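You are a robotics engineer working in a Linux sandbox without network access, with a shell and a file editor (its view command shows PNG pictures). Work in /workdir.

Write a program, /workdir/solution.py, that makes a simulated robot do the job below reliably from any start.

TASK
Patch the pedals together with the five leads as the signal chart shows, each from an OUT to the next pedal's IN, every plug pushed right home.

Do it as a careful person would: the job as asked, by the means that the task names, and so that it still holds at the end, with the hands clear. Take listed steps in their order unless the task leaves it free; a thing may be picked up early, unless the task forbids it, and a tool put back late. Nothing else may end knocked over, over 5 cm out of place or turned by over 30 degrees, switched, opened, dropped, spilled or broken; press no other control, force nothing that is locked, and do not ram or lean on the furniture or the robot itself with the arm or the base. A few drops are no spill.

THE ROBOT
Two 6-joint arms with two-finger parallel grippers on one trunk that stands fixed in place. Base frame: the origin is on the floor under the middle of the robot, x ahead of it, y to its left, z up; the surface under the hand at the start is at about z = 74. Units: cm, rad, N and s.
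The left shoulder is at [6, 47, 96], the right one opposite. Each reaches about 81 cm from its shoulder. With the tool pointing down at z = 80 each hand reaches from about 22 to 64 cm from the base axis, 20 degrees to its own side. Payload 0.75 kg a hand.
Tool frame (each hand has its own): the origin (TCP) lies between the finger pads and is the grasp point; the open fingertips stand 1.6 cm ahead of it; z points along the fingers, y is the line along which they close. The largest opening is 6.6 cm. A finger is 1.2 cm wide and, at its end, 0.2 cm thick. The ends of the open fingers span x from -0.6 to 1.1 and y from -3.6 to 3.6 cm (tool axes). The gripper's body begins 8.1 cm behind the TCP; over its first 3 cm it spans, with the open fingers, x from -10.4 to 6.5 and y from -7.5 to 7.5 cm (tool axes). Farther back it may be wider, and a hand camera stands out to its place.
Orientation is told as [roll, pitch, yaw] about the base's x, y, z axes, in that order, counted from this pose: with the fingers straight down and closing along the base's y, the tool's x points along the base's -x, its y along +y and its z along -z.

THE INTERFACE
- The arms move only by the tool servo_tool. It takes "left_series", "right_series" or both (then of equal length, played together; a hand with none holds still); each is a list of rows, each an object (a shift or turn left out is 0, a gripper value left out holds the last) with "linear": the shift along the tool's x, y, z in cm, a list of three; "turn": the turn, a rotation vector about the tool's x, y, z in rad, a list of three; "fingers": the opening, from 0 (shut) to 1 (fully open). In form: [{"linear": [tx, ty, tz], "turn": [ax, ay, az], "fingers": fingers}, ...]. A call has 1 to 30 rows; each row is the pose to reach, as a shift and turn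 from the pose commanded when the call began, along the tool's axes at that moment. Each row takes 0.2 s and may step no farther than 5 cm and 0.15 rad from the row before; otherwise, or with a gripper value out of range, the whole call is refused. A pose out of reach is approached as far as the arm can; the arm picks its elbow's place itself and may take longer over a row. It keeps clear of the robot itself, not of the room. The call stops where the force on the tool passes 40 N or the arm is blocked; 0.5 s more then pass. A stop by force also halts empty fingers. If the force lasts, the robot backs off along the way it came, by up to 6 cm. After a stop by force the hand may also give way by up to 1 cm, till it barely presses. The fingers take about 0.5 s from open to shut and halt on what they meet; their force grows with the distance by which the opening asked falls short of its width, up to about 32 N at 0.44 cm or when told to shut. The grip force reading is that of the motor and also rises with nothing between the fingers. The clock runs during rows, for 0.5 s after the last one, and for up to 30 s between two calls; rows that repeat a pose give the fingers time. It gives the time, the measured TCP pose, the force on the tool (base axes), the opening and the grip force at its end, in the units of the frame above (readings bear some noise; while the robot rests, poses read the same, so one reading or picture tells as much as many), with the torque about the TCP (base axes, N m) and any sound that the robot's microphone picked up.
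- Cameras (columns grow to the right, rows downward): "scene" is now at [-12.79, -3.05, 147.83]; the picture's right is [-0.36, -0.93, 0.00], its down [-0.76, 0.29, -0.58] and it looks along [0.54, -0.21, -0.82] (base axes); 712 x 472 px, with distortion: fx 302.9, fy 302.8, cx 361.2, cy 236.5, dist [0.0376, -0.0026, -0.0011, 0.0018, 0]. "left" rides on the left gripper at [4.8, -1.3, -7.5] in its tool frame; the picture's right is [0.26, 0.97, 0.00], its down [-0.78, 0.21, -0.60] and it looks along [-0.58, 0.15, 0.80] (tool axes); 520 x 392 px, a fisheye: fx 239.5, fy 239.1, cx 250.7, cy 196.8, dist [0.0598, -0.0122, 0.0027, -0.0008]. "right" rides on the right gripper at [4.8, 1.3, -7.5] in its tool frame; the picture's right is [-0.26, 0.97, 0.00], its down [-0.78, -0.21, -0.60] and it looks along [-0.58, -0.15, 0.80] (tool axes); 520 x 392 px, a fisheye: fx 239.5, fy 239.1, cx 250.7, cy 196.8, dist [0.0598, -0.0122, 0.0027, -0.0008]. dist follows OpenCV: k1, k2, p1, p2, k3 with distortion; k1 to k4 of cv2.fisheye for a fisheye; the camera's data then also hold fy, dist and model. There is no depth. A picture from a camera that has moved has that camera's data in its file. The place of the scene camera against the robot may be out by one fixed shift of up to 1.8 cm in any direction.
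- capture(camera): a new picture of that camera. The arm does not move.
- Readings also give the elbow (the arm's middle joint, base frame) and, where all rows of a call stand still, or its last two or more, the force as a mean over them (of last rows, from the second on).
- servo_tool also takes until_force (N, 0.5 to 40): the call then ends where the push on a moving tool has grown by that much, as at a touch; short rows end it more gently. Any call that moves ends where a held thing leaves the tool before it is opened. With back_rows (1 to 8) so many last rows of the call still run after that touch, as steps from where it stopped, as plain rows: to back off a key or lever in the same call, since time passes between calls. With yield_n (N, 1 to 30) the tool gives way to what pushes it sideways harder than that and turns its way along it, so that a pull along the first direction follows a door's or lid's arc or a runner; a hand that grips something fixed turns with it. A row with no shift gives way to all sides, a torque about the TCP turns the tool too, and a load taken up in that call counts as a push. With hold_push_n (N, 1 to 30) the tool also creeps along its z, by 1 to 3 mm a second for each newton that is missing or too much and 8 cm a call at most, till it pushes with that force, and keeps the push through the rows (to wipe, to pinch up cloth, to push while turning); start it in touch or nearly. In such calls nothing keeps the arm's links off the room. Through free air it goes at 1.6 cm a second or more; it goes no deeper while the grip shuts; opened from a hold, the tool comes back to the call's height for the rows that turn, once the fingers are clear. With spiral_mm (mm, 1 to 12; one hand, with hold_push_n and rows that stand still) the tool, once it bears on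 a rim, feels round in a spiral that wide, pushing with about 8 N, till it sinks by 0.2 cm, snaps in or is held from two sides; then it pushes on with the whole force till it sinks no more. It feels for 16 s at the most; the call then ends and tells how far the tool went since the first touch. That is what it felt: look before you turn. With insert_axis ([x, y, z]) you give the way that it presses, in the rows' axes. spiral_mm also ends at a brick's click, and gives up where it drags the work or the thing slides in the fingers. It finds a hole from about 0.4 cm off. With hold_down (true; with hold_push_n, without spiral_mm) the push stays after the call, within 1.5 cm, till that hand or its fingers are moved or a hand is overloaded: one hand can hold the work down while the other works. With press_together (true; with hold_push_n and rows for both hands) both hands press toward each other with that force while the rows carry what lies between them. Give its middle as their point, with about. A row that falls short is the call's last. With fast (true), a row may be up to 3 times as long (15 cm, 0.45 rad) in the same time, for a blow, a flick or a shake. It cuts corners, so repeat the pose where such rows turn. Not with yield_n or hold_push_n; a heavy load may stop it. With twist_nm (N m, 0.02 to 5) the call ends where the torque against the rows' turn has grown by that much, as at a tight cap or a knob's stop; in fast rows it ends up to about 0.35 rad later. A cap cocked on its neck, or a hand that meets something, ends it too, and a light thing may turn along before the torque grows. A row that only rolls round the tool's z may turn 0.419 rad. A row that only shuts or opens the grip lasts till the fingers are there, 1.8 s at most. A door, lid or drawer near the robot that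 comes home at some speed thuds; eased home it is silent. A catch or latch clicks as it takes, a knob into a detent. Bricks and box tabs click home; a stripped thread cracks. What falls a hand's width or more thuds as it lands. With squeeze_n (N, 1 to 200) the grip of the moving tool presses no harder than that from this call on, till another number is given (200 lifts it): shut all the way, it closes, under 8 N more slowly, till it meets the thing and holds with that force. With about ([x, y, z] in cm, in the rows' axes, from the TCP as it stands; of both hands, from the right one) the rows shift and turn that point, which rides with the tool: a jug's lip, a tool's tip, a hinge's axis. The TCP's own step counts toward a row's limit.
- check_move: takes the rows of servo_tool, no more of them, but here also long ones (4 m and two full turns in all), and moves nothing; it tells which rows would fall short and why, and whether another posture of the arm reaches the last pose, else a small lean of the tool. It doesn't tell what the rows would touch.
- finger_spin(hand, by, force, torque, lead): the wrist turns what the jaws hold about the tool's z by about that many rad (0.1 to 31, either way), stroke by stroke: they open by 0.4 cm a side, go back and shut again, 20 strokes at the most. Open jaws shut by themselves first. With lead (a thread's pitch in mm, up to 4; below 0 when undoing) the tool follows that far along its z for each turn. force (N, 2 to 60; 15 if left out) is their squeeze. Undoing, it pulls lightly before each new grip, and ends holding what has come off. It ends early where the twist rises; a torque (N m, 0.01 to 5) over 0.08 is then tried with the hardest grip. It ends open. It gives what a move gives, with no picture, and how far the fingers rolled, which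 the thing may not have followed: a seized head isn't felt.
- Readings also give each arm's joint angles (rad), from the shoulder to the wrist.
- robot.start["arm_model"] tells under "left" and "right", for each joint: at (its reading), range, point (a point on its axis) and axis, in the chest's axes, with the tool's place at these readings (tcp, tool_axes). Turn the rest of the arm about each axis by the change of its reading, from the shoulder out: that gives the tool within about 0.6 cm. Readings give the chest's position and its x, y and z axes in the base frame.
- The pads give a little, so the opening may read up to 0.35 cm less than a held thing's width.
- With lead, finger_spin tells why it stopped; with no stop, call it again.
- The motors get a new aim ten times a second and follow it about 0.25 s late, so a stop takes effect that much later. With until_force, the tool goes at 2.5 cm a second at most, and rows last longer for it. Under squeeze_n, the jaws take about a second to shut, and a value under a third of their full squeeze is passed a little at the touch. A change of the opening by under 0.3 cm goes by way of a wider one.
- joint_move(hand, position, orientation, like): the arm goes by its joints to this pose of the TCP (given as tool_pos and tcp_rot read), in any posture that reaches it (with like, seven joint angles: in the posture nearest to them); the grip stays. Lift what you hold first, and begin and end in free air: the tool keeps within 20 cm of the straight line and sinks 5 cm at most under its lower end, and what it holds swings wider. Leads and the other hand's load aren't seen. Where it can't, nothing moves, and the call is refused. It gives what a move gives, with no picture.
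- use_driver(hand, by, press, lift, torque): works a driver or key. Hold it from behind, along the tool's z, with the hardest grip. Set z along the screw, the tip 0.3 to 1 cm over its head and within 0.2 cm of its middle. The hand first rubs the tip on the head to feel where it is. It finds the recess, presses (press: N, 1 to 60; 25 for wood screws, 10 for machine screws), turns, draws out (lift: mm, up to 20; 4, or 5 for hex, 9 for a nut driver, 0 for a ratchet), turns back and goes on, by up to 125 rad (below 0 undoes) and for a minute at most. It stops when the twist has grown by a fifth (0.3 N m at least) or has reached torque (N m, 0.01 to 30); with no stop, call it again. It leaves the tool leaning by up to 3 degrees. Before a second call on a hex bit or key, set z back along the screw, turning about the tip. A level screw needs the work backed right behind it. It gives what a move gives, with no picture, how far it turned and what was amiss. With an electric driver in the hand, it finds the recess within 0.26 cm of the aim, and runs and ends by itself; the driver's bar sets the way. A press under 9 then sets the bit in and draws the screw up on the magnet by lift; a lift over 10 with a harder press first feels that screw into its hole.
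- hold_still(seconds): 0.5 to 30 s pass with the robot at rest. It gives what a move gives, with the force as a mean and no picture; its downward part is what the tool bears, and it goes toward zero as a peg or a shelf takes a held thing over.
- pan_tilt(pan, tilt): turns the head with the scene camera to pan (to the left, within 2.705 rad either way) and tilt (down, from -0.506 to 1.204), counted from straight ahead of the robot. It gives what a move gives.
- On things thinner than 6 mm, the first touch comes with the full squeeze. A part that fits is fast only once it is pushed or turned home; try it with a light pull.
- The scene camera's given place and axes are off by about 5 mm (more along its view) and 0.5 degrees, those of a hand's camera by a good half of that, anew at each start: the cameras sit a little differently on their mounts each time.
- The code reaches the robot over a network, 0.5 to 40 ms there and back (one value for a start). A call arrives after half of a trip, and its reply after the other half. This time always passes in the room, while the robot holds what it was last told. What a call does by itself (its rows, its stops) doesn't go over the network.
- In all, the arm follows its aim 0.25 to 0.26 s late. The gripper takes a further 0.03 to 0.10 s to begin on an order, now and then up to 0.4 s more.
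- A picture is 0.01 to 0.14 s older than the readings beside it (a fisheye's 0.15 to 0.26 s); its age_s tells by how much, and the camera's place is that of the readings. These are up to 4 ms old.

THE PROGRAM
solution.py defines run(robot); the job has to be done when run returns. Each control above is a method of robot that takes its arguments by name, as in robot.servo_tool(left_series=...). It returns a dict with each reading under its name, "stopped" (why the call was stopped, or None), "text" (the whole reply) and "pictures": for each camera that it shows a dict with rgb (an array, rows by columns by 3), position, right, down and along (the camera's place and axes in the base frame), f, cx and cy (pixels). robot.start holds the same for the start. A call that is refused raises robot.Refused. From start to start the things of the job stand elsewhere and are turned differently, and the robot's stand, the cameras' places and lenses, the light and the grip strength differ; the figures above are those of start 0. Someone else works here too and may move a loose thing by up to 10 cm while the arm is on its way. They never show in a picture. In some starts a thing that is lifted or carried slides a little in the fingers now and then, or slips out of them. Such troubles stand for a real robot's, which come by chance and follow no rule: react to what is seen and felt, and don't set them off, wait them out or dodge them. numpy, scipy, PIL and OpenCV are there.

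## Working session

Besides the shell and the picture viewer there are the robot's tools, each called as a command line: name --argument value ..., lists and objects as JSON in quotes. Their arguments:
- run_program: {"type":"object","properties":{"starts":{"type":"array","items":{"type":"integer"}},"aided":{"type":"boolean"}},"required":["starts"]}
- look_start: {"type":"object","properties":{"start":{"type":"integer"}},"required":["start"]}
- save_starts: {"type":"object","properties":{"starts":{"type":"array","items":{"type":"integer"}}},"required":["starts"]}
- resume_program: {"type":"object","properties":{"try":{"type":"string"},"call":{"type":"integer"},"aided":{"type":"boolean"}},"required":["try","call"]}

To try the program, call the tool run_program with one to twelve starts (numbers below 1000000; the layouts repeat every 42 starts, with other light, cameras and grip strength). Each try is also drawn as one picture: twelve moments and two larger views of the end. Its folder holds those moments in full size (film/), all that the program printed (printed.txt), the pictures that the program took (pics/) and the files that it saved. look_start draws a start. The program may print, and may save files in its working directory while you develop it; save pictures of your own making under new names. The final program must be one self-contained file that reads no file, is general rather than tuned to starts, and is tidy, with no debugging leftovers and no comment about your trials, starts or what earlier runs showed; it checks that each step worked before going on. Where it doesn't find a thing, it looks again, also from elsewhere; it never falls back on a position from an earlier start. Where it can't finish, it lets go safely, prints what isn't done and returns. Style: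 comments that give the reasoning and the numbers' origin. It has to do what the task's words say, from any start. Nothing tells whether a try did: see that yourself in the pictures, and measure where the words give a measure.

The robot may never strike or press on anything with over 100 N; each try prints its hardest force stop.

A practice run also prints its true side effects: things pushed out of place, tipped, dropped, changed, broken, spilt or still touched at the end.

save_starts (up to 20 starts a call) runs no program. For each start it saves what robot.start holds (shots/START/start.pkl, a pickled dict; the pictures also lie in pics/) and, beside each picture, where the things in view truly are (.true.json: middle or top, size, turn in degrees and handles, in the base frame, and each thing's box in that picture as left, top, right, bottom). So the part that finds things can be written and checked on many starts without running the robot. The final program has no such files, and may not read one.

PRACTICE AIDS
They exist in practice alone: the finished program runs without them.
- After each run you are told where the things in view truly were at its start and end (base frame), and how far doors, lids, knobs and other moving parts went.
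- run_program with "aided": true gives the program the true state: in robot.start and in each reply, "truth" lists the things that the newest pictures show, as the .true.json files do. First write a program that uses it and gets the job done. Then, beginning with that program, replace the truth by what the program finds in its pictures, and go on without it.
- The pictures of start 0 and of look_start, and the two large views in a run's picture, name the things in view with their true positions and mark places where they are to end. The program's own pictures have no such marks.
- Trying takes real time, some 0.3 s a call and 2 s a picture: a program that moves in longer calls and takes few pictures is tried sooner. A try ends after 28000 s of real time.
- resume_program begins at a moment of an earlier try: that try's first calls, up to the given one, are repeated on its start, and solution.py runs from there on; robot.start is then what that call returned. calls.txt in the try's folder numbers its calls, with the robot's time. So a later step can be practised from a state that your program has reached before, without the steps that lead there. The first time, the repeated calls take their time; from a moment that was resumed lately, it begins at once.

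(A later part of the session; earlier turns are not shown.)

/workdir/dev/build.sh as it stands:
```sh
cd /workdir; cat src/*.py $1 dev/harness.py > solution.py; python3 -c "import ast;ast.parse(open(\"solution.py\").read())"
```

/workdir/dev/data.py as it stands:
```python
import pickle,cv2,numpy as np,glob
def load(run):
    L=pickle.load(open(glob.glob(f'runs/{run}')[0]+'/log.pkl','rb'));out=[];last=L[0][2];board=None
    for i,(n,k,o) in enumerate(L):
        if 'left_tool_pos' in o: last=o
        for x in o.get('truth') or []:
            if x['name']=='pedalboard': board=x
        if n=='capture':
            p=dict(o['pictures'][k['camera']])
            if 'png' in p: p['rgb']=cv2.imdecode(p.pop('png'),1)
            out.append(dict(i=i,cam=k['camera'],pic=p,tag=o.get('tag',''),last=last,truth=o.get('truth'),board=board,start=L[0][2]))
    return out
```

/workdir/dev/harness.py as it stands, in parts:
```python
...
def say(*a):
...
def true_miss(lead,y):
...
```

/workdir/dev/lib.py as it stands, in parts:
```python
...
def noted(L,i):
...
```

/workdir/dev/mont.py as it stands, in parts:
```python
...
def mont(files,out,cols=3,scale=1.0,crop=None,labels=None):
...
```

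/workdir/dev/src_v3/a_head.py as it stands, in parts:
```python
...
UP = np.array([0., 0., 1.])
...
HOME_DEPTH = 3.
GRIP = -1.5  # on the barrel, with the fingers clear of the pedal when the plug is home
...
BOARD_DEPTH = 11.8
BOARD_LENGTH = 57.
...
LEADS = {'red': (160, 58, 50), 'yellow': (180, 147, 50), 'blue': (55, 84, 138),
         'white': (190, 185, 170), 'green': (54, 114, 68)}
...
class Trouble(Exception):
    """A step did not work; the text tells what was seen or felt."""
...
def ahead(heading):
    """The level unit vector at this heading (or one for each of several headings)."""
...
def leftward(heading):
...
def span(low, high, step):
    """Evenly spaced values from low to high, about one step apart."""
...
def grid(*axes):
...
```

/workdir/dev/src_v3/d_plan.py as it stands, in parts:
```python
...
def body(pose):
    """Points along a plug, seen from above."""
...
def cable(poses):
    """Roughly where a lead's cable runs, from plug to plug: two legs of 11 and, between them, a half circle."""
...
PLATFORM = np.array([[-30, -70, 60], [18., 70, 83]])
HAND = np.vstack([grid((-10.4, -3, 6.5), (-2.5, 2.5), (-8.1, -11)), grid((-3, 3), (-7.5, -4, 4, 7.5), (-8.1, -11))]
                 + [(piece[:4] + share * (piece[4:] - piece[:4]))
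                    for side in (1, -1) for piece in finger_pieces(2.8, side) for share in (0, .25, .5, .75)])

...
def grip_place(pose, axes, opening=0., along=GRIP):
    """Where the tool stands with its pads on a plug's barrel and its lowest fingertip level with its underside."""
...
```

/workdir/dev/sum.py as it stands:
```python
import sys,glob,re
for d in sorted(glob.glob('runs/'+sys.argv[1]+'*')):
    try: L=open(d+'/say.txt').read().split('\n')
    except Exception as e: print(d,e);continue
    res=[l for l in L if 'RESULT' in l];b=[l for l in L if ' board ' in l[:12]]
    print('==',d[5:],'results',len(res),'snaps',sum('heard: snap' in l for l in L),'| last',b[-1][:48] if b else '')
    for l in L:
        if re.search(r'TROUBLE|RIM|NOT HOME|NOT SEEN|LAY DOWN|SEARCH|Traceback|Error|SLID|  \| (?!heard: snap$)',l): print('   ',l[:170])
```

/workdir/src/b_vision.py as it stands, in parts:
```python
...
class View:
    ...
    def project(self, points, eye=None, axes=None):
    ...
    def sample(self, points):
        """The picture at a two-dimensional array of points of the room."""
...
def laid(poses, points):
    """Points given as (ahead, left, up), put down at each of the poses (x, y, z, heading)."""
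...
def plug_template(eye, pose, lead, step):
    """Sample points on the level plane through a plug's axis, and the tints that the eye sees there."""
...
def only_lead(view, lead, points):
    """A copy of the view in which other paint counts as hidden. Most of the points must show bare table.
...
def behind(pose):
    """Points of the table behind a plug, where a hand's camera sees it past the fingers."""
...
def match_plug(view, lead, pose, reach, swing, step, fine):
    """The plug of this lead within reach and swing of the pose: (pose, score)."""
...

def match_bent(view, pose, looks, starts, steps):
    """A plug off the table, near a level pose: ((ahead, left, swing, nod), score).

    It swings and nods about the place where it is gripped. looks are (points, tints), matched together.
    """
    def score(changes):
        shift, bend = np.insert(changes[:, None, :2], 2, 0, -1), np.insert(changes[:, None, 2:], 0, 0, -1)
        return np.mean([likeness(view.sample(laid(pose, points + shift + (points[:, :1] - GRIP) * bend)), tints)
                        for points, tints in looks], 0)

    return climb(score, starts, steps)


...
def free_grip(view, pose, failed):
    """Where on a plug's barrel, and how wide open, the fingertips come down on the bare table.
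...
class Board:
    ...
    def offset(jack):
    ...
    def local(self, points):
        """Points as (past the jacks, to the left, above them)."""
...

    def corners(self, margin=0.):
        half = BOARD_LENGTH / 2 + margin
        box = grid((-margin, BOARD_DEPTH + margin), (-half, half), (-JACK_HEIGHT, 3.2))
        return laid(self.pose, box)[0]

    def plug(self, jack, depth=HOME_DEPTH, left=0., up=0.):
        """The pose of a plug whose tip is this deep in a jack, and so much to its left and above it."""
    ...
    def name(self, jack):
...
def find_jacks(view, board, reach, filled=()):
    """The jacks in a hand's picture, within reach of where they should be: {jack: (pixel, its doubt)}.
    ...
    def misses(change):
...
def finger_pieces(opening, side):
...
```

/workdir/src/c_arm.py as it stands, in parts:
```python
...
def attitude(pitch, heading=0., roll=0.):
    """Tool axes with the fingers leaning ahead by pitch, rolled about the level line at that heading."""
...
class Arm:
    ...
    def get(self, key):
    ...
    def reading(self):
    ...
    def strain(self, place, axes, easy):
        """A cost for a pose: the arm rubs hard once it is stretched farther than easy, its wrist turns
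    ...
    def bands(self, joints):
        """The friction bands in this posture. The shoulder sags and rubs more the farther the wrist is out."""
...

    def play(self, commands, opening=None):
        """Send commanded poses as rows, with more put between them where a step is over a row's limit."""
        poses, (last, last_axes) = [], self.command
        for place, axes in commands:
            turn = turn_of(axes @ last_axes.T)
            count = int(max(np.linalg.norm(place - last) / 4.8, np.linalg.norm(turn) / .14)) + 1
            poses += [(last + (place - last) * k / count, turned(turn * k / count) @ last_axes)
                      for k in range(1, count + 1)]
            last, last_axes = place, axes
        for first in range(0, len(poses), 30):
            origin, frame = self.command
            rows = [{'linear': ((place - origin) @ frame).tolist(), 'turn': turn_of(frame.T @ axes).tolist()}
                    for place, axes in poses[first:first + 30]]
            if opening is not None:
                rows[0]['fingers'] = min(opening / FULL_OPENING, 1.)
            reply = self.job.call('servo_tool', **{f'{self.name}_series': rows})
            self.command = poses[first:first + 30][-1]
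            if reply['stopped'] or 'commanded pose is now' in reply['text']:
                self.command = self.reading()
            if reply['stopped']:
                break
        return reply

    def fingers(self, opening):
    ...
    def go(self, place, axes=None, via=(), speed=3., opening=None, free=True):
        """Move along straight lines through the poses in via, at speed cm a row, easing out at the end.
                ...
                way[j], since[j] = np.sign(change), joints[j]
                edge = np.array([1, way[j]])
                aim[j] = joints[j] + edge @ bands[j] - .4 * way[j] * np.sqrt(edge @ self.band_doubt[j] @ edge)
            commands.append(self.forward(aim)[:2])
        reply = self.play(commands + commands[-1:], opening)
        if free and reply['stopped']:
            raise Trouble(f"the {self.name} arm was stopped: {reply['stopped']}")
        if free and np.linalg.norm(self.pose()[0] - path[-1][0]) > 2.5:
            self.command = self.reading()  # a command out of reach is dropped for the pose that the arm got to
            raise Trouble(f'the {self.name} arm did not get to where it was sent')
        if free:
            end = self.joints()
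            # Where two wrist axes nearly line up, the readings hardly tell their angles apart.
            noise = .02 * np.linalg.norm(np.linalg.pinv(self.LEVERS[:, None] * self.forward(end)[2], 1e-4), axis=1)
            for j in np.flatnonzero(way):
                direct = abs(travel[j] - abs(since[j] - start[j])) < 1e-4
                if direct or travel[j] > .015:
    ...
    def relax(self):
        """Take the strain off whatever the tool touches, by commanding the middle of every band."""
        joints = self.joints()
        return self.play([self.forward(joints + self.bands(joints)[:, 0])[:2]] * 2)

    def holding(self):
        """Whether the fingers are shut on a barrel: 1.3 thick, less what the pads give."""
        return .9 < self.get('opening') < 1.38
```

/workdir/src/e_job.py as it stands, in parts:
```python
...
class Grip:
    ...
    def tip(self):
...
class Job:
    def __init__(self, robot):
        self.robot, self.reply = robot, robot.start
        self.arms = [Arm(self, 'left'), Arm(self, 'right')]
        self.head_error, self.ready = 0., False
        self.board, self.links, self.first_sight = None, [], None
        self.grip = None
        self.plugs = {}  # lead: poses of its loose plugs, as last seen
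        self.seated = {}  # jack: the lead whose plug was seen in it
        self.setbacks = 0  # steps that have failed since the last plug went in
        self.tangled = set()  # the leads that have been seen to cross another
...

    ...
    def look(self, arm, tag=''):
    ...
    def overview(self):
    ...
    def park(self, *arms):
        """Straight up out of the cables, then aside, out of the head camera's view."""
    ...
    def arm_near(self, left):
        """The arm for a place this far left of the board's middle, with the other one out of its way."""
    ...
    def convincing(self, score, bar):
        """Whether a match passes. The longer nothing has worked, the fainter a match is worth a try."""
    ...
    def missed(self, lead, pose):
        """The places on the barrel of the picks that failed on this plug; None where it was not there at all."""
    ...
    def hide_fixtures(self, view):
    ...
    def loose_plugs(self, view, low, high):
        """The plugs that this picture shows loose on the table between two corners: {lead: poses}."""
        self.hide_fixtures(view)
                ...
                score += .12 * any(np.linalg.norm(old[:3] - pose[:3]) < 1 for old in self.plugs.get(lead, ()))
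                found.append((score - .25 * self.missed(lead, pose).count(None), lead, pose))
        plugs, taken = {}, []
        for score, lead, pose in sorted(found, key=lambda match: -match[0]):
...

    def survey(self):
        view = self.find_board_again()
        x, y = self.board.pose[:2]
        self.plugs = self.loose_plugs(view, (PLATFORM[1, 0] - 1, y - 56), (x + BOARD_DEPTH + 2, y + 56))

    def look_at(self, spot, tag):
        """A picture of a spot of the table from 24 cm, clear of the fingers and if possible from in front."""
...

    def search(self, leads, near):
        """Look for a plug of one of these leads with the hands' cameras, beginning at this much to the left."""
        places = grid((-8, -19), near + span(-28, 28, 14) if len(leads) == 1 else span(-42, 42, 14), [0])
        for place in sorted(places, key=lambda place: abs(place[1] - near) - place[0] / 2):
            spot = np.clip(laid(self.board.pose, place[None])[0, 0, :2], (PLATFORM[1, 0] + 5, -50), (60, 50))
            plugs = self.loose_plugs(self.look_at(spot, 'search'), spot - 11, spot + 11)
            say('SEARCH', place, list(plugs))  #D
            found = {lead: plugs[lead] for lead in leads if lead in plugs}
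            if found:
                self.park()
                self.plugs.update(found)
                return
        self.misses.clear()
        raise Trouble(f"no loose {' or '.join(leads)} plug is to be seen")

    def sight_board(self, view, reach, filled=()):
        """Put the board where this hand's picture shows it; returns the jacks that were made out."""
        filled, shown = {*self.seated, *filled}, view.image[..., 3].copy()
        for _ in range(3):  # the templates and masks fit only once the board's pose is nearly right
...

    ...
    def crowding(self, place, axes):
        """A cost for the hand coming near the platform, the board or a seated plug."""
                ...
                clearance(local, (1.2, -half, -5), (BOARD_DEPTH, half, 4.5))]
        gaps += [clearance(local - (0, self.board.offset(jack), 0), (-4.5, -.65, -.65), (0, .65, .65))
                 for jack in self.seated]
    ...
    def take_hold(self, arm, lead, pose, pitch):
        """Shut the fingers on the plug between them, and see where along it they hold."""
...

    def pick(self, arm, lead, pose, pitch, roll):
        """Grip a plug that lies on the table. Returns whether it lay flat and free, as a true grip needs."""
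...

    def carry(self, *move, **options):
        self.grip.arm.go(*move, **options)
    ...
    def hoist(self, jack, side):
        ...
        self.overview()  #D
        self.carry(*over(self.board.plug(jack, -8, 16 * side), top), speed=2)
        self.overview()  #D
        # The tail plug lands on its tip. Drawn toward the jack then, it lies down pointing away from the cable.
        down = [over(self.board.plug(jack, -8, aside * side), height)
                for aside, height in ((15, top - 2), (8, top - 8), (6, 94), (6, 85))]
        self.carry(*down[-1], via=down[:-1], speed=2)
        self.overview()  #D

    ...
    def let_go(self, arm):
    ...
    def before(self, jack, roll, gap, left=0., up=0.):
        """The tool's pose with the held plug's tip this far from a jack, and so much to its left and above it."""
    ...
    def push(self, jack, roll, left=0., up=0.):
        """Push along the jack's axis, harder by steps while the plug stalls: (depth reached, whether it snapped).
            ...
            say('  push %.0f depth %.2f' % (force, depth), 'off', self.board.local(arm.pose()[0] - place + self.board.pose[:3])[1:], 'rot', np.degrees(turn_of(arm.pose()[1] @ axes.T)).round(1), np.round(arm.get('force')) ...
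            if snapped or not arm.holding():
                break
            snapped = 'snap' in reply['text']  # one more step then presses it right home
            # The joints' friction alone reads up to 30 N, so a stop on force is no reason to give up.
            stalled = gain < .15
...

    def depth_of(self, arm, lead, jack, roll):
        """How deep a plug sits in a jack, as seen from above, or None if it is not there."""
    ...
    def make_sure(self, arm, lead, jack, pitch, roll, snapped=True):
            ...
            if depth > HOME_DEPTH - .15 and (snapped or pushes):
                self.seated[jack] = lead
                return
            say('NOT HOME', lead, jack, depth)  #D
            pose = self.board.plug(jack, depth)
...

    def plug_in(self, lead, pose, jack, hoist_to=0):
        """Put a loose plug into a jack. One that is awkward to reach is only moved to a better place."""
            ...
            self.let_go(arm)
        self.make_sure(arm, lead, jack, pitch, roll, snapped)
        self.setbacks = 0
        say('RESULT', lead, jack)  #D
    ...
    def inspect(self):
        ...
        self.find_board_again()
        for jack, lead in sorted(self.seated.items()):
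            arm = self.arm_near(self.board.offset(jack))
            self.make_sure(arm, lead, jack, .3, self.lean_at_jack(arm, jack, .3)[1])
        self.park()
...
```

```bash
cd /workdir && cp -r src dev/src_v4 && python3 - <<'EOF'
import re
def sub(path, old, new):
    s=open(path).read()
    assert s.count(old)==1,(path,old,s.count(old))
    open(path,'w').write(s.replace(old,new))
A,D,E='src/c_arm.py','src/d_plan.py','src/e_job.py'
# 1 command after a stop
sub(A,'''    def play(self, commands, opening=None):''','''    def slack(self):
        """The command that just bears the arm's weight where it stands. The robot falls back on it after a stop."""
        joints = self.joints()
        return self.forward(joints + self.bands(joints)[:, 0])[:2]

    def play(self, commands, opening=None):''')
sub(A,'''in reply['text']:
                self.command = self.reading()''','''in reply['text']:
                self.command = self.slack()''')
sub(A,'''            self.command = self.reading()  # a command out of reach''','''            self.command = self.slack()  # a command out of reach''')
sub(A,'''        """Take the strain off whatever the tool touches, by commanding the middle of every band."""
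        joints = self.joints()
        return self.play([self.forward(joints + self.bands(joints)[:, 0])[:2]] * 2)
''','''        """Take the strain off whatever the tool touches."""
        return self.play([self.slack()] * 2)
''')
sub(A,'''        """Whether the fingers are shut on a barrel: 1.3 thick, less what the pads give."""
        return .9 < self.get('opening') < 1.38''','''        """Whether the fingers are shut on a barrel: 1.3 thick, less what the pads give."""
        return 1.04 < self.get('opening') < 1.38''')
# hand points
sub(D,'''                 + [(piece[:4] + share * (piece[4:] - piece[:4]))
                    for side in (1, -1) for piece in finger_pieces(2.8, side) for share in (0, .25, .5, .75)])''',
'''                 + [np.linspace(piece[:4], piece[4:], 6).reshape(-1, 3)
                    for opening, side in grid((0, 1.4, 2.8), (1, -1)) for piece in finger_pieces(opening, side)])''')
sub(E,"(-4.5, -.65, -.65)","(-5.5, -.65, -.65)")
# survey
sub(E,'''                found.append((score - .25 * self.missed(lead, pose).count(None), lead, pose))
''','''                # A plug with its shaft under the board also fits the other way round, with its cable there.
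                score -= .15 * self.board.covers(pose[:3] - 6 * ahead(pose[3]))
                found.append((score - .25 * self.missed(lead, pose).count(None), lead, pose))
''')
sub('src/b_vision.py','''    def corners(self, margin=0.):''','''    def covers(self, point):
        depth, left, _ = self.local(point)
        return -1 < depth < BOARD_DEPTH and abs(left) < BOARD_LENGTH / 2

    def corners(self, margin=0.):''')
sub(E,'''        x, y = self.board.pose[:2]
        self.plugs = self.loose_plugs(view, (PLATFORM[1, 0] - 1, y - 56), (x + BOARD_DEPTH + 2, y + 56))
''','''        before, (x, y) = self.plugs, self.board.pose[:2]
        self.plugs = self.loose_plugs(view, (PLATFORM[1, 0] - 1, y - 56), (x + BOARD_DEPTH + 2, y + 56))
        for lead in LEADS:  # one that has been shoved into the board's shadow still has to be planned for
            if lead in before and lead not in {*self.plugs, *self.seated.values()}:
                self.look_for([lead], np.mean(before[lead], 0)[:2])
        self.park()
''')
sub(E,'''    def search(self, leads, near):
        """Look for a plug of one of these leads with the hands' cameras, beginning at this much to the left."""
''','''    def look_for(self, leads, spot):
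        """Note the plugs of these leads that a hand's camera sees around a spot; returns whether there are any."""
        plugs = self.loose_plugs(self.look_at(spot, 'search'), spot - 11, spot + 11)
        say('SEARCH', leads, spot, list(plugs))  #D
        self.plugs.update({lead: plugs[lead] for lead in leads if lead in plugs})
        return any(lead in plugs for lead in leads)

    def search(self, leads, near):
        """Search the table for a plug of one of these leads, beginning at this much to the left."""
''')
sub(E,'''            plugs = self.loose_plugs(self.look_at(spot, 'search'), spot - 11, spot + 11)
            say('SEARCH', place, list(plugs))  #D
            found = {lead: plugs[lead] for lead in leads if lead in plugs}
            if found:
                self.park()
                self.plugs.update(found)
                return
''','''            if self.look_for(leads, spot):
                return self.park()
''')
# pick
s=open(E).read()
a=s.index("    def pick(self, arm, lead, pose, pitch, roll):");b=s.index("    def carry(self")
s=s[:a]+'''    def slip_in(self, arm, place, axes, opening):
        """Stand over a place. Shut fingers slip past any cable that hangs there, and push it aside as they open."""
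        arm.play([arm.command] * 3, .1)
        arm.go(place + 1.7 * UP, axes, via=[(place + 6 * UP, axes)], speed=2)
        arm.fingers(opening)

    def touch_down(self, arm, place, axes):
        """Lower the fingertips till they meet the table; returns by how much that was higher than usual."""
        usual = min(arm.touches, default=.4)
        for height in np.r_[1, np.arange(usual + .4, -1, -.3)]:
            arm.go(place + height * UP, axes, speed=.4, free=False)
            # The table is felt as the hand staying behind. Where it is not expected, a small lag may be friction.
            lag = arm.pose()[0][2] - place[2] - height
            if lag > (.17 if arm.touches and height + lag < usual + .2 else .45):
                break
        arm.relax()
        height = arm.pose()[0][2] - place[2]
        say('  touch %.2f usual %.2f' % (height, usual))  #D
        if height > usual + .9:
            raise Trouble('something kept the fingers from the table')
        arm.touches.append(height)
        return height - usual

    def draw_out(self, arm, pose, axes):
        """Drag a plug from under the board or a seated plug, by its cable or by its shaft."""
        place = min((grip_place(pose, axes, 2, along) for along in (-5.6, 2)), key=lambda at: self.crowding(at, axes))
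        say('DRAW OUT', self.crowding(grip_place(pose, axes), axes), self.crowding(place, axes))  #D
        self.slip_in(arm, place, axes, 2)
        self.touch_down(arm, place, axes)
        arm.fingers(0)
        arm.go(place + UP - 6 * ahead(self.board.pose[3]), axes, via=[(place + UP, axes)], speed=1, free=False)

    def pick(self, arm, lead, pose, pitch, roll):
        """Grip a plug that lies on the table. Returns whether it lay flat and free, as a true grip needs."""
        def over(height, opening=3., along=GRIP):
            axes = attitude(pitch, pose[3], roll)
            return grip_place(pose, axes, opening, along) + height * UP, axes

        def find(tag, *search):
            view = self.look(arm, tag + ' ' + lead)
            self.hide_fixtures(view)
            return view, *match_plug(only_lead(view, lead, behind(pose)), lead, pose, *search)

        failed = self.missed(lead, pose)
        self.misses.append((lead, pose, None))
        place, axes = over(7.5)
        if arm.strain(*over(0), 54) >= 100:
            raise Trouble(f'the {lead} plug lies out of reach')
        arm.go(place, axes, via=[(np.r_[place[:2], 90], axes)], speed=4, opening=3)
        view, pose, score = find('hover', 2.4, .3, .3, .12)
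        say('  hover', pose, round(score, 2))  #D
        if not self.convincing(score, .58) or lead == 'white' and rival_score(view, pose) > score:
            raise Trouble(f'the {lead} plug is not where it seemed to be')
        self.misses[-1] = lead, pose, np.nan
        if self.crowding(*over(0)) > 4 or len(failed) - failed.count(None) in (3, 5):
            self.draw_out(arm, pose, over(0)[1])
            raise Trouble(f'the {lead} plug had to be drawn into the open')
        self.slip_in(arm, *over(0), 3)
        for _ in range(3):
            aimed = pose
            view, pose, score = find('low', 1.2, .15, .25, .1)
            if not self.convincing(score, .52):
                raise Trouble(f'the {lead} plug moved as the fingers came near')
            if np.abs((body(pose) - body(aimed)) @ leftward(pose[3])[:2]).max() < .5:
                break
            say('  LOW AGAIN', pose - aimed)  #D
            arm.go(*over(1.9), speed=.8)
        along, opening, in_the_way = free_grip(view, pose, failed)
        say('  low', pose, round(score, 2), 'grip', along, opening, round(in_the_way, 2))  #D
        self.misses[-1] = lead, pose, along
        arm.go(*over(1.5, opening, along), opening=opening, speed=.5)
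        raised = self.touch_down(arm, *over(0, opening, along))
        self.take_hold(arm, lead, pose, pitch)
        self.misses.pop()
        return raised < .35

'''+s[b:]
open(E,'w').write(s)
sub('src/b_vision.py','''def match_bent(view''','''def rival_score(view, pose):
    """How well a coloured plug fits where a white one seems to lie: its collar and shaft can pass for white."""
    back = np.r_[pose[:3] - 2.6 * ahead(pose[3]), pose[3]]
    rivals = [match_plug(only_lead(view, lead, behind(pose)), lead, back, .8, 0, .3, .2)
              for lead in LEADS if lead != 'white']
    return max(score * (abs((rival - pose)[:3] @ leftward(pose[3])) < .6) for rival, score in rivals)


def match_bent(view''')
# hoist
sub(E,'''        self.carry(*over(self.board.plug(jack, -8, 16 * side), top), speed=2)
        self.overview()  #D
        # The tail plug lands on its tip. Drawn toward the jack then, it lies down pointing away from the cable.
        down = [over(self.board.plug(jack, -8, aside * side), height)
                for aside, height in ((15, top - 2), (8, top - 8), (6, 94), (6, 85))]
        self.carry(*down[-1], via=down[:-1], speed=2)
''','''        # The tail hangs 10 behind the held plug, and has to come down well clear of the platform.
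        forward = np.clip(PLATFORM[1, 0] + 20 - self.board.plug(jack, -8, 16 * side)[0], 0, 7)
        self.carry(*over(self.board.plug(jack, forward - 8, 16 * side), top), speed=2)
        self.overview()  #D
        # It lands on its tip. Drawn toward the jack then, it lies down pointing away from its cable.
        down = [over(self.board.plug(jack, forward * share - 8, aside * side), height)
                for share, aside, height in ((1, 15, top - 2), (.8, 8, top - 8), (.4, 6, 94), (0, 6, 85))]
        self.carry(*down[-1], via=down[:-1], speed=2)
''')
# push
sub(E,'''            if snapped or not arm.holding():
                break
            snapped = 'snap' in reply['text']  # one more step then presses it right home
''','''            if snapped:
                break
            snapped = 'snap' in reply['text']  # one more step then presses it right home
            if not arm.holding():
                break
''')
# make_sure
s=open(E).read()
a=s.index("    def depth_of(self");b=s.index("    def plug_in(self")
s=s[:a]+'''    def depth_of(self, arm, jack, roll):
        """How deep a plug sits in its jack, as seen from above. A jack that shows empty is noted as such."""
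        lead, axes = self.seated[jack], attitude(.3, self.board.pose[3], roll)
        for back, up in ((1.5, 7), (4, 8), (-1, 9)):
            place = grip_place(self.board.plug(jack, HOME_DEPTH - back), axes) + up * UP
            now, now_axes = arm.pose()
            arm.go(place, axes, via=[(now + max(place[2] - 2 - now[2], 0) * UP, now_axes)], speed=2.5)
            view = self.look(arm, 'seat ' + lead)
            if self.sight_board(view, 1.5):
                points, tints = plug_template(view.eye, self.board.plug(jack), lead, .1)
                outside = points[:, 0] < .1
                change, score = match_bent(view, self.board.plug(jack), [(points[outside], tints[outside])],
                                           grid(span(-2.6, .4, .2), [0], [0], [0]), (.1, .05, .02, 0))
                say('  seat', jack, change, round(score, 2), 'TRUE', true_miss(lead, self.board.offset(jack)))  #D
                if self.convincing(score, .5) and abs(change[1]) < .5:
                    return HOME_DEPTH + change[0]
                if jack in find_jacks(view, self.board, .5):
                    del self.seated[jack]
                    break
        raise Trouble(f'the {lead} plug is not to be seen in {self.board.name(jack)}')

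    def make_sure(self, arm, jack, pitch, roll, snapped=True):
        """See that a plug sits right home; if it stands out or has not snapped, grip it there and push again."""
        for _ in range(5):
            depth = self.depth_of(arm, jack, roll)
            if depth > HOME_DEPTH - .15 and snapped:
                return
            say('NOT HOME', jack, depth)  #D
            pose = self.board.plug(jack, depth)
            axes = attitude(pitch, pose[3], roll)
            place = grip_place(pose, axes, along=GRIP - .5)
            with contextlib.suppress(Trouble):  # a grip that misses is tried again after a new look
                arm.go(place, axes, via=[(place + 5 * UP, axes)], speed=1.2, opening=2.5)
                self.take_hold(arm, self.seated[jack], pose, pitch)
                self.push(jack, roll)
                snapped = True  # a plug that was home already makes no sound, so now the picture decides
            self.let_go(arm)
        raise Trouble(f'the {self.seated[jack]} plug does not go home in {self.board.name(jack)}')

'''+s[b:]
open(E,'w').write(s)
sub(E,'''        self.make_sure(arm, lead, jack, pitch, roll, snapped)
''','''        self.seated[jack] = lead
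        self.make_sure(arm, jack, pitch, roll, snapped)
''')
sub(E,'''        for jack, lead in sorted(self.seated.items()):
            arm = self.arm_near(self.board.offset(jack))
            self.make_sure(arm, lead, jack, .3,''','''        for jack in sorted(self.seated):
            arm = self.arm_near(self.board.offset(jack))
            self.make_sure(arm, jack, .3,''')
sub(E,'''    def sight_board(self, view, reach, filled=()):''','''    def sight_board(self, view, reach):''')
sub(E,'''        filled, shown = {*self.seated, *filled}, view.image[..., 3].copy()''','''        filled, shown = self.seated, view.image[..., 3].copy()''')
sub(E,"self.seated = {}  # jack: the lead whose plug was seen in it","self.seated = {}  # jack: the lead whose plug is in it")
EOF
sh dev/build.sh; grep -h "  held " runs/02[012]*/say.txt | awk '{print $3}' | sort -n | uniq -c | tr '\n' ' '
cat > dev/t_open.py <<'EOF'
import pickle,glob,numpy as np,collections
# opening while a plug is carried
C=collections.Counter()
for run in glob.glob('runs/022_*'):
    L=pickle.load(open(run+'/log.pkl','rb'))
    for i,(n,k,o) in enumerate(L):
        for side in ('left','right'):
            if n=='servo_tool' and side+'_series' in k and o[side+'_finger_force']>15 and o[side+'_opening']>.5: C[round(o[side+'_opening']*20)/20]+=1
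print(sorted(C.items()))
EOF
python3 dev/t_open.py
```

```text
      1 0.99       7 1.13      23 1.14      39 1.15      62 1.16      66 1.17      38 1.18      35 1.19      17 1.2      16 1.21      18 1.22      10 1.23      14 1.24       5 1.25       4 1.26 [(1.0, 20), (1.15, 1657), (1.2, 835), (1.25, 323)]
```

```bash
cd /workdir && python3 - <<'EOF'
E='src/e_job.py'
s=open(E).read()
a=s.index("    def draw_out(self");b=s.index("    def pick(self")
s=s[:a]+'''    def draw_out(self, arm, pose, axes):
        """Drag a plug whose barrel the fingers can't get at into the open, by its cable or by its shaft."""
        barrel, choices = grip_place(pose, axes), []
        for along, length in itertools.product((-5.6, 2), (-6, -4, 4, 6)):
            place, shift = grip_place(pose, axes, 2, along), length * ahead(self.board.pose[3])
            cost = sum(self.crowding(at, axes) for at in (place, place + shift, barrel + shift))
            choices.append((cost - .1 * abs(length), place, shift))
        cost, place, shift = min(choices, key=lambda choice: choice[0])
        say('DRAW OUT', self.crowding(barrel, axes), cost, place - barrel, shift)  #D
        self.slip_in(arm, place, axes, 2)
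        self.touch_down(arm, place, axes)
        arm.fingers(0)
        arm.go(place + shift + UP, axes, via=[(place + UP, axes)], speed=1, free=False)

'''+s[b:]
open(E,'w').write(s)
EOF
sed -i 's/TROUBLE|RIM/TROUBLE|DRAW|RIM/' dev/sum.py
sh dev/build.sh; python3 -c "import solution"; cat runs/022_start67/calls.txt | sed -n '478,484p'
cat > dev/t_rival.py <<'EOF'
exec(open('/workdir/dev/lib.py').read())
import re
for run in sorted(sum((glob.glob(f'runs/{r}_*') for r in sys.argv[1:]),[])):
    L=pickle.load(open(run+'/log.pkl','rb'));out=[]
    for l in open(run+'/say.txt'):
        w=l.split()
        if len(w)>3 and w[1]=='hover':
            i=int(w[0]);v,n=noted(L,i)
            if 'white' not in n['tag']: continue
            pose=np.array(re.search(r'\[(.*?)\]',l).group(1).split(),float)
            out.append('%d: %s/%.2f'%(i,w[-1],rival_score(v,pose)))
    print(run[5:],*out)
EOF
python3 dev/t_rival.py 022 021
```

```text
478 867.8 s servo_tool
479 867.9 s capture
480 871.8 s servo_tool
481 871.9 s capture
482 877.4 s servo_tool
483 877.4 s capture
484 879.0 s servo_tool
021_start134 30: 0.85/0.62 74: 0.81/0.61
021_start141 292: 0.83/0.53 339: 0.81/0.57
021_start144 116: 0.85/0.56 163: 0.82/0.43
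021_start145 119: 0.88/0.51 164: 0.87/0.49
021_start162 128: 0.86/0.60 172: 0.81/0.56
021_start165 303: 0.87/0.40 354: 0.82/0.56
021_start166 36: 0.86/0.53 86: 0.84/0.48
021_start43 33: 0.84/0.42 86: 0.74/0.38
021_start67
021_start73 400: 0.85/0.56 448: 0.78/0.52
021_start88 38: 0.84/0.53 89: 0.81/0.57
021_start96 33: 0.86/0.41 76: 0.85/0.50
022_start134 131: 0.85/0.62 176: 0.82/0.65
022_start162 123: 0.85/0.61 167: 0.81/0.54
022_start170 33: 0.86/0.48 83: 0.81/0.41
022_start174 129: 0.83/0.47 180: 0.71/0.50
022_start175 40: 0.84/0.43 65: 0.83/0.44 119: 0.54/0.28 124: 0.55/0.37 157: 0.52/0.87 202: 0.49/0.43 213: 0.53/0.55 227: 0.52/0.56 250: 0.53/0.55 266: 0.52/0.55 280: 0.53/0.56 294: 0.53/0.56 317: 0.54/0.26 334: 0.53/0.55
022_start178 310: 0.87/0.53 352: 0.83/0.51
022_start179 33: 0.85/0.51 93: 0.74/0.49 114: 0.85/0.51
022_start185 33: 0.86/0.48 83: 0.81/0.45
022_start188 145: 0.77/0.39 198: 0.82/0.41
022_start201 131: 0.86/0.48 174: 0.86/0.48
022_start205 288: 0.85/0.54 334: 0.85/0.49
022_start67 335: 0.56/0.27 364: 0.72/0.48 437: 0.78/0.55
```

```bash
cd /workdir && cat > dev/t_draw.py <<'EOF'
exec(open('/workdir/dev/lib.py').read())
import re
run=sys.argv[1];L=pickle.load(open('runs/'+run+'/log.pkl','rb'));ims=[];lab=[]
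for l in open('runs/'+run+'/say.txt'):
    w=l.split()
    if len(w)>3 and w[1] in('hover','low') and w[0] in sys.argv[2:]:
        i=int(w[0]);v,n=noted(L,i);pose=np.array(re.search(r'\[(.*?)\]',l).group(1).split(),float)
        im=v.lens['rgb'][...,::-1].copy()
        for a,c in ((-3.5,(0,0,255)),(0,(0,255,0)),(3.5,(255,0,0))):
            cv2.circle(im,tuple(np.rint(v.project(pose[:3]+a*ahead(pose[3]))).astype(int)),3,c,-1)
        ims.append(im);lab.append(l[:50])
mont(ims,'tmp/a.png',3,.9,None,labels=lab)
EOF
python3 dev/t_draw.py 022_start175 119 157 202 213 227 317
```

```text
(no output)
```

View /workdir/tmp/a.png

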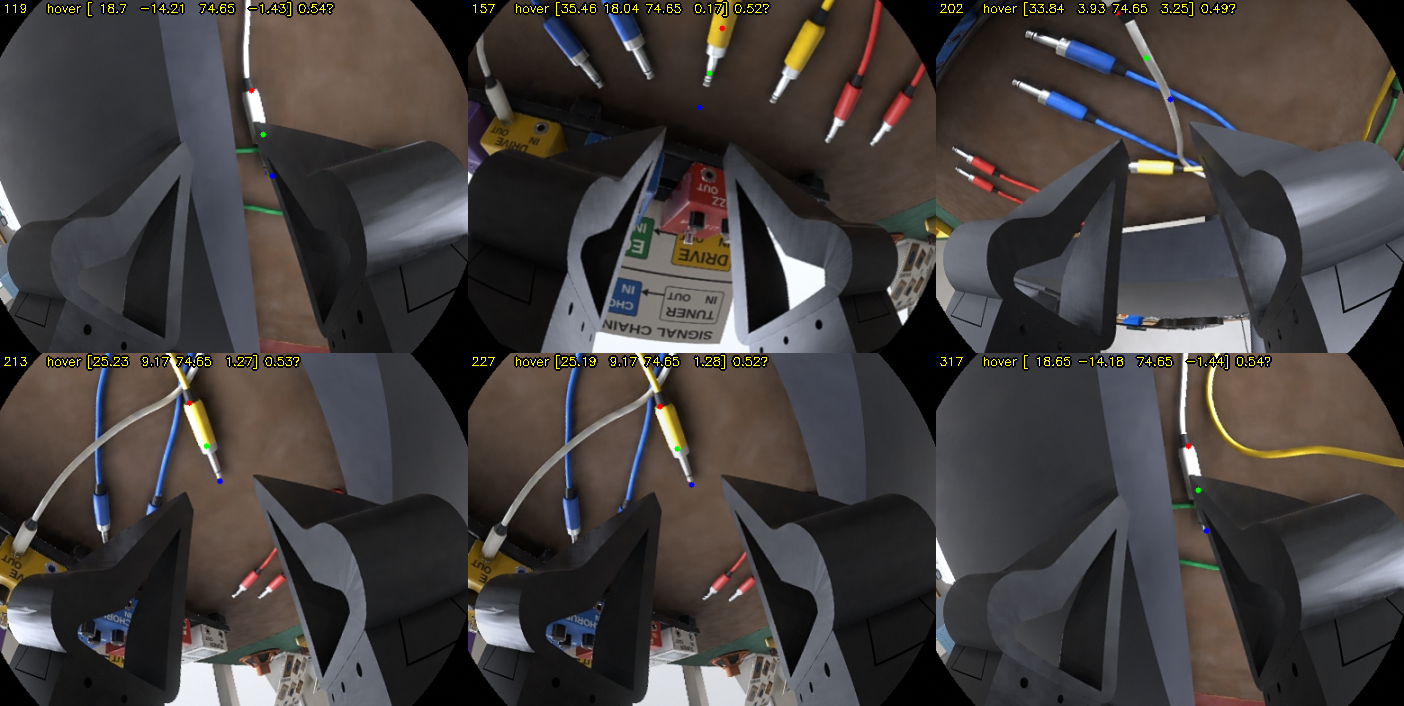

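```bash
cd /workdir && python3 - <<'EOF'
def sub(path, old, new):
    s=open(path).read()
    assert s.count(old)==1,(path,old,s.count(old))
    open(path,'w').write(s.replace(old,new))
sub('src/b_vision.py','''    """How well a coloured plug fits where a white one seems to lie: its collar and shaft can pass for white."""
    back = np.r_[pose[:3] - 2.6 * ahead(pose[3]), pose[3]]
    rivals = [match_plug(only_lead(view, lead, behind(pose)), lead, back, .8, 0, .3, .2)''','''    """How well a coloured plug fits where a white one seems to lie. Metal and glare can pass for white."""
    back = np.r_[pose[:3] - 1.6 * ahead(pose[3]), pose[3]]
    rivals = [match_plug(only_lead(view, lead, behind(pose)), lead, back, 1.6, 0, .3, .2)''')
sub('src/e_job.py',"rival_score(view, pose) > score:","rival_score(view, pose) > score + .1:")
EOF
sh dev/build.sh; python3 dev/t_rival.py 022
```

```text
022_start134 131: 0.85/0.62 176: 0.82/0.65
022_start162 123: 0.85/0.61 167: 0.81/0.54
022_start170 33: 0.86/0.48 83: 0.81/0.42
022_start174 129: 0.83/0.49 180: 0.71/0.50
022_start175 40: 0.84/0.45 65: 0.83/0.44 119: 0.54/0.29 124: 0.55/0.36 157: 0.52/0.87 202: 0.49/0.42 213: 0.53/0.55 227: 0.52/0.56 250: 0.53/0.55 266: 0.52/0.55 280: 0.53/0.56 294: 0.53/0.56 317: 0.54/0.28 334: 0.53/0.55
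022_start178 310: 0.87/0.53 352: 0.83/0.51
022_start179 33: 0.85/0.51 93: 0.74/0.49 114: 0.85/0.51
022_start185 33: 0.86/0.48 83: 0.81/0.45
022_start188 145: 0.77/0.39 198: 0.82/0.48
022_start201 131: 0.86/0.48 174: 0.86/0.48
022_start205 288: 0.85/0.54 334: 0.85/0.49
022_start67 335: 0.56/0.26 364: 0.72/0.52 437: 0.78/0.55
```

resume_program --try "022_start67" --call 1 --aided true

```text
start 67: the program crashed; ended at 4 s after 0 calls; force stops 0; side effects: none; picture: runs/023_start67/film.png
truly, at the start (base frame, cm): red patch lead middle [21.2, 9.9, 74.4]; red plug middle [32.9, 13.5, 74.6], turned -86.0 degrees; red plug middle [33.1, 8.1, 74.7], turned -85.0 degrees; yellow patch lead middle [30.4, 7.2, 74.3]; yellow plug middle [42.1, 10.1, 74.6], turned -89.0 degrees; yellow plug middle [42.2, 4.9, 74.6], turned -89.0 degrees; blue patch lead middle [28.4, -10.8, 74.5]; blue plug middle [37.9, -3.2, 74.6], turned -62.0 degrees; blue plug middle [40.1, -7.7, 74.7], turned -63.0 degrees; white patch lead middle [28.7, -14.4, 74.5]; white plug middle [41.4, -15.3, 74.6], turned -105.0 degrees; white plug middle [38.6, -20.4, 74.6], turned -104.0 degrees; green patch lead middle [21.2, -34.1, 74.3]; green plug middle [32.3, -29.4, 74.6], turned -79.0 degrees; green plug middle [33.3, -34.5, 74.6], turned -79.0 degrees; pedalboard middle [54.7, -1.9, 78.5], turned -88.0 degrees
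truly, at the end (base frame, cm): red patch lead middle [21.2, 9.9, 74.4]; red plug middle [32.9, 13.5, 74.6], turned -86.0 degrees; red plug middle [33.1, 8.1, 74.7], turned -85.0 degrees; yellow patch lead middle [30.4, 7.2, 74.3]; yellow plug middle [42.1, 10.1, 74.6], turned -89.0 degrees; yellow plug middle [42.2, 4.9, 74.6], turned -89.0 degrees; blue patch lead middle [28.4, -10.8, 74.5]; blue plug middle [37.9, -3.2, 74.6], turned -62.0 degrees; blue plug middle [40.1, -7.7, 74.7], turned -63.0 degrees; white patch lead middle [28.7, -14.4, 74.5]; white plug middle [41.4, -15.3, 74.6], turned -105.0 degrees; white plug middle [38.6, -20.4, 74.6], turned -104.0 degrees; green patch lead middle [21.2, -34.1, 74.3]; green plug middle [32.3, -29.4, 74.6], turned -79.0 degrees; green plug middle [33.3, -34.5, 74.6], turned -79.0 degrees; scrap tray middle [36.5, 75.3, 75.5], turned -90.0 degrees
Traceback (most recent call last):
  File "solution.py", line 1723, in run
    try:_run(_Spy(robot))
        ~~~~^^^^^^^^^^^^^
  File "solution.py", line 1689, in run
    Job(robot).work()
    ~~~^^^^^^^
  File "solution.py", line 1052, in __init__
    self.arms = [Arm(self, 'left'), Arm(self, 'right')]
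                 ~~~^^^^^^^^^^^^^^
  File "solution.py", line 662, in __init__
    (place, axes), camera = self.reading(), View(job.reply['pictures'][name])
                                                 ~~~~~~~~~~~~~~~~~~~~~^^^^^^
KeyError: 'left'
```

```bash
cd /workdir && cat > dev/t_sat.py <<'EOF'
exec(open('/workdir/dev/lib.py').read())
import re
L=pickle.load(open('runs/022_start175/log.pkl','rb'));v,n=noted(L,213)
pose=np.array([25.23,9.17,74.65,1.27])
print(match_plug(only_lead(v,'yellow',behind(pose)),'yellow',pose,1.6,0,.3,.2),match_plug(v,'yellow',pose,1.6,0,.3,.2))
P=laid(pose,grid([-2],span(-1,1,.25),[0]))
uv=np.rint(v.project(P)[0]).astype(int);print(v.lens['rgb'][uv[:,1],uv[:,0]].tolist());print(only_lead(v,'yellow',behind(pose)).sample(P)[0,:,3])
R={}
for run in sorted(glob.glob('runs/02[012]_*')):
    L=pickle.load(open(run+'/log.pkl','rb'))
    for l in open(run+'/say.txt'):
        w=l.split()
        if len(w)>3 and w[1] in('hover','low'):
            i=int(w[0]);tag=L[i][2]['notes'][0]['tag'];sc=float(l.split(']')[1].split()[0])
            R.setdefault(tag,[]).append((sc,run[5:],i))
for k,r in sorted(R.items()):
    r.sort();print(k,len(r),'median',r[len(r)//2][0],[x for x in r if x[1] not in('022_start175','022_start162')][:4])
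EOF
python3 dev/t_sat.py
```

```text
(array([25.06,  9.12, 74.65,  1.23]), 0.5528829097747803) (array([25.08,  9.17, 74.65,  1.23]), 0.5205060839653015)
[[73, 59, 46], [83, 66, 48], [166, 157, 130], [255, 255, 253], [254, 255, 188], [244, 220, 78], [154, 123, 33], [132, 105, 33], [31, 22, 13]]
[1. 1. 1. 1. 1. 1. 1. 1. 1.]
hover blue 67 median 0.87 [(0.67, '020_start73', 86), (0.68, '022_start188', 99), (0.69, '022_start188', 84), (0.73, '022_start67', 184)]
hover green 64 median 0.83 [(0.7, '020_start49', 270), (0.71, '020_start95', 318), (0.73, '020_start73', 191), (0.73, '022_start179', 201)]
hover red 98 median 0.8 [(0.32, '020_start88', 963), (0.33, '020_start88', 496), (0.33, '021_start134', 550), (0.35, '021_start134', 465)]
hover white 108 median 0.81 [(0.31, '020_start43', 234), (0.31, '020_start43', 409), (0.36, '020_start43', 126), (0.49, '020_start62', 182)]
hover yellow 79 median 0.81 [(0.42, '022_start67', 544), (0.65, '020_start90', 350), (0.66, '020_start73', 280), (0.66, '022_start201', 510)]
low blue 67 median 0.85 [(0.67, '022_start188', 88), (0.69, '020_start73', 90), (0.72, '022_start188', 103), (0.73, '021_start134', 342)]
low green 64 median 0.81 [(0.66, '020_start95', 277), (0.7, '020_start95', 322), (0.71, '022_start179', 162), (0.72, '020_start90', 222)]
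low red 83 median 0.71 [(0.57, '021_start166', 400), (0.62, '022_start134', 415), (0.63, '021_start134', 386), (0.65, '022_start178', 229)]
low white 77 median 0.8 [(0.57, '022_start67', 339), (0.64, '020_start49', 39), (0.65, '022_start174', 184), (0.65, '022_start67', 368)]
low yellow 78 median 0.77 [(0.6, '022_start201', 428), (0.61, '021_start166', 136), (0.65, '020_start75', 404), (0.66, '020_start75', 449)]
```

```bash
cd /workdir && sed -i 's/rival_score(view, pose) > score + .1:/rival_score(view, pose) > score:/' src/e_job.py && sh dev/build.sh && python3 -c "import solution"
```

```text
(no output)
```

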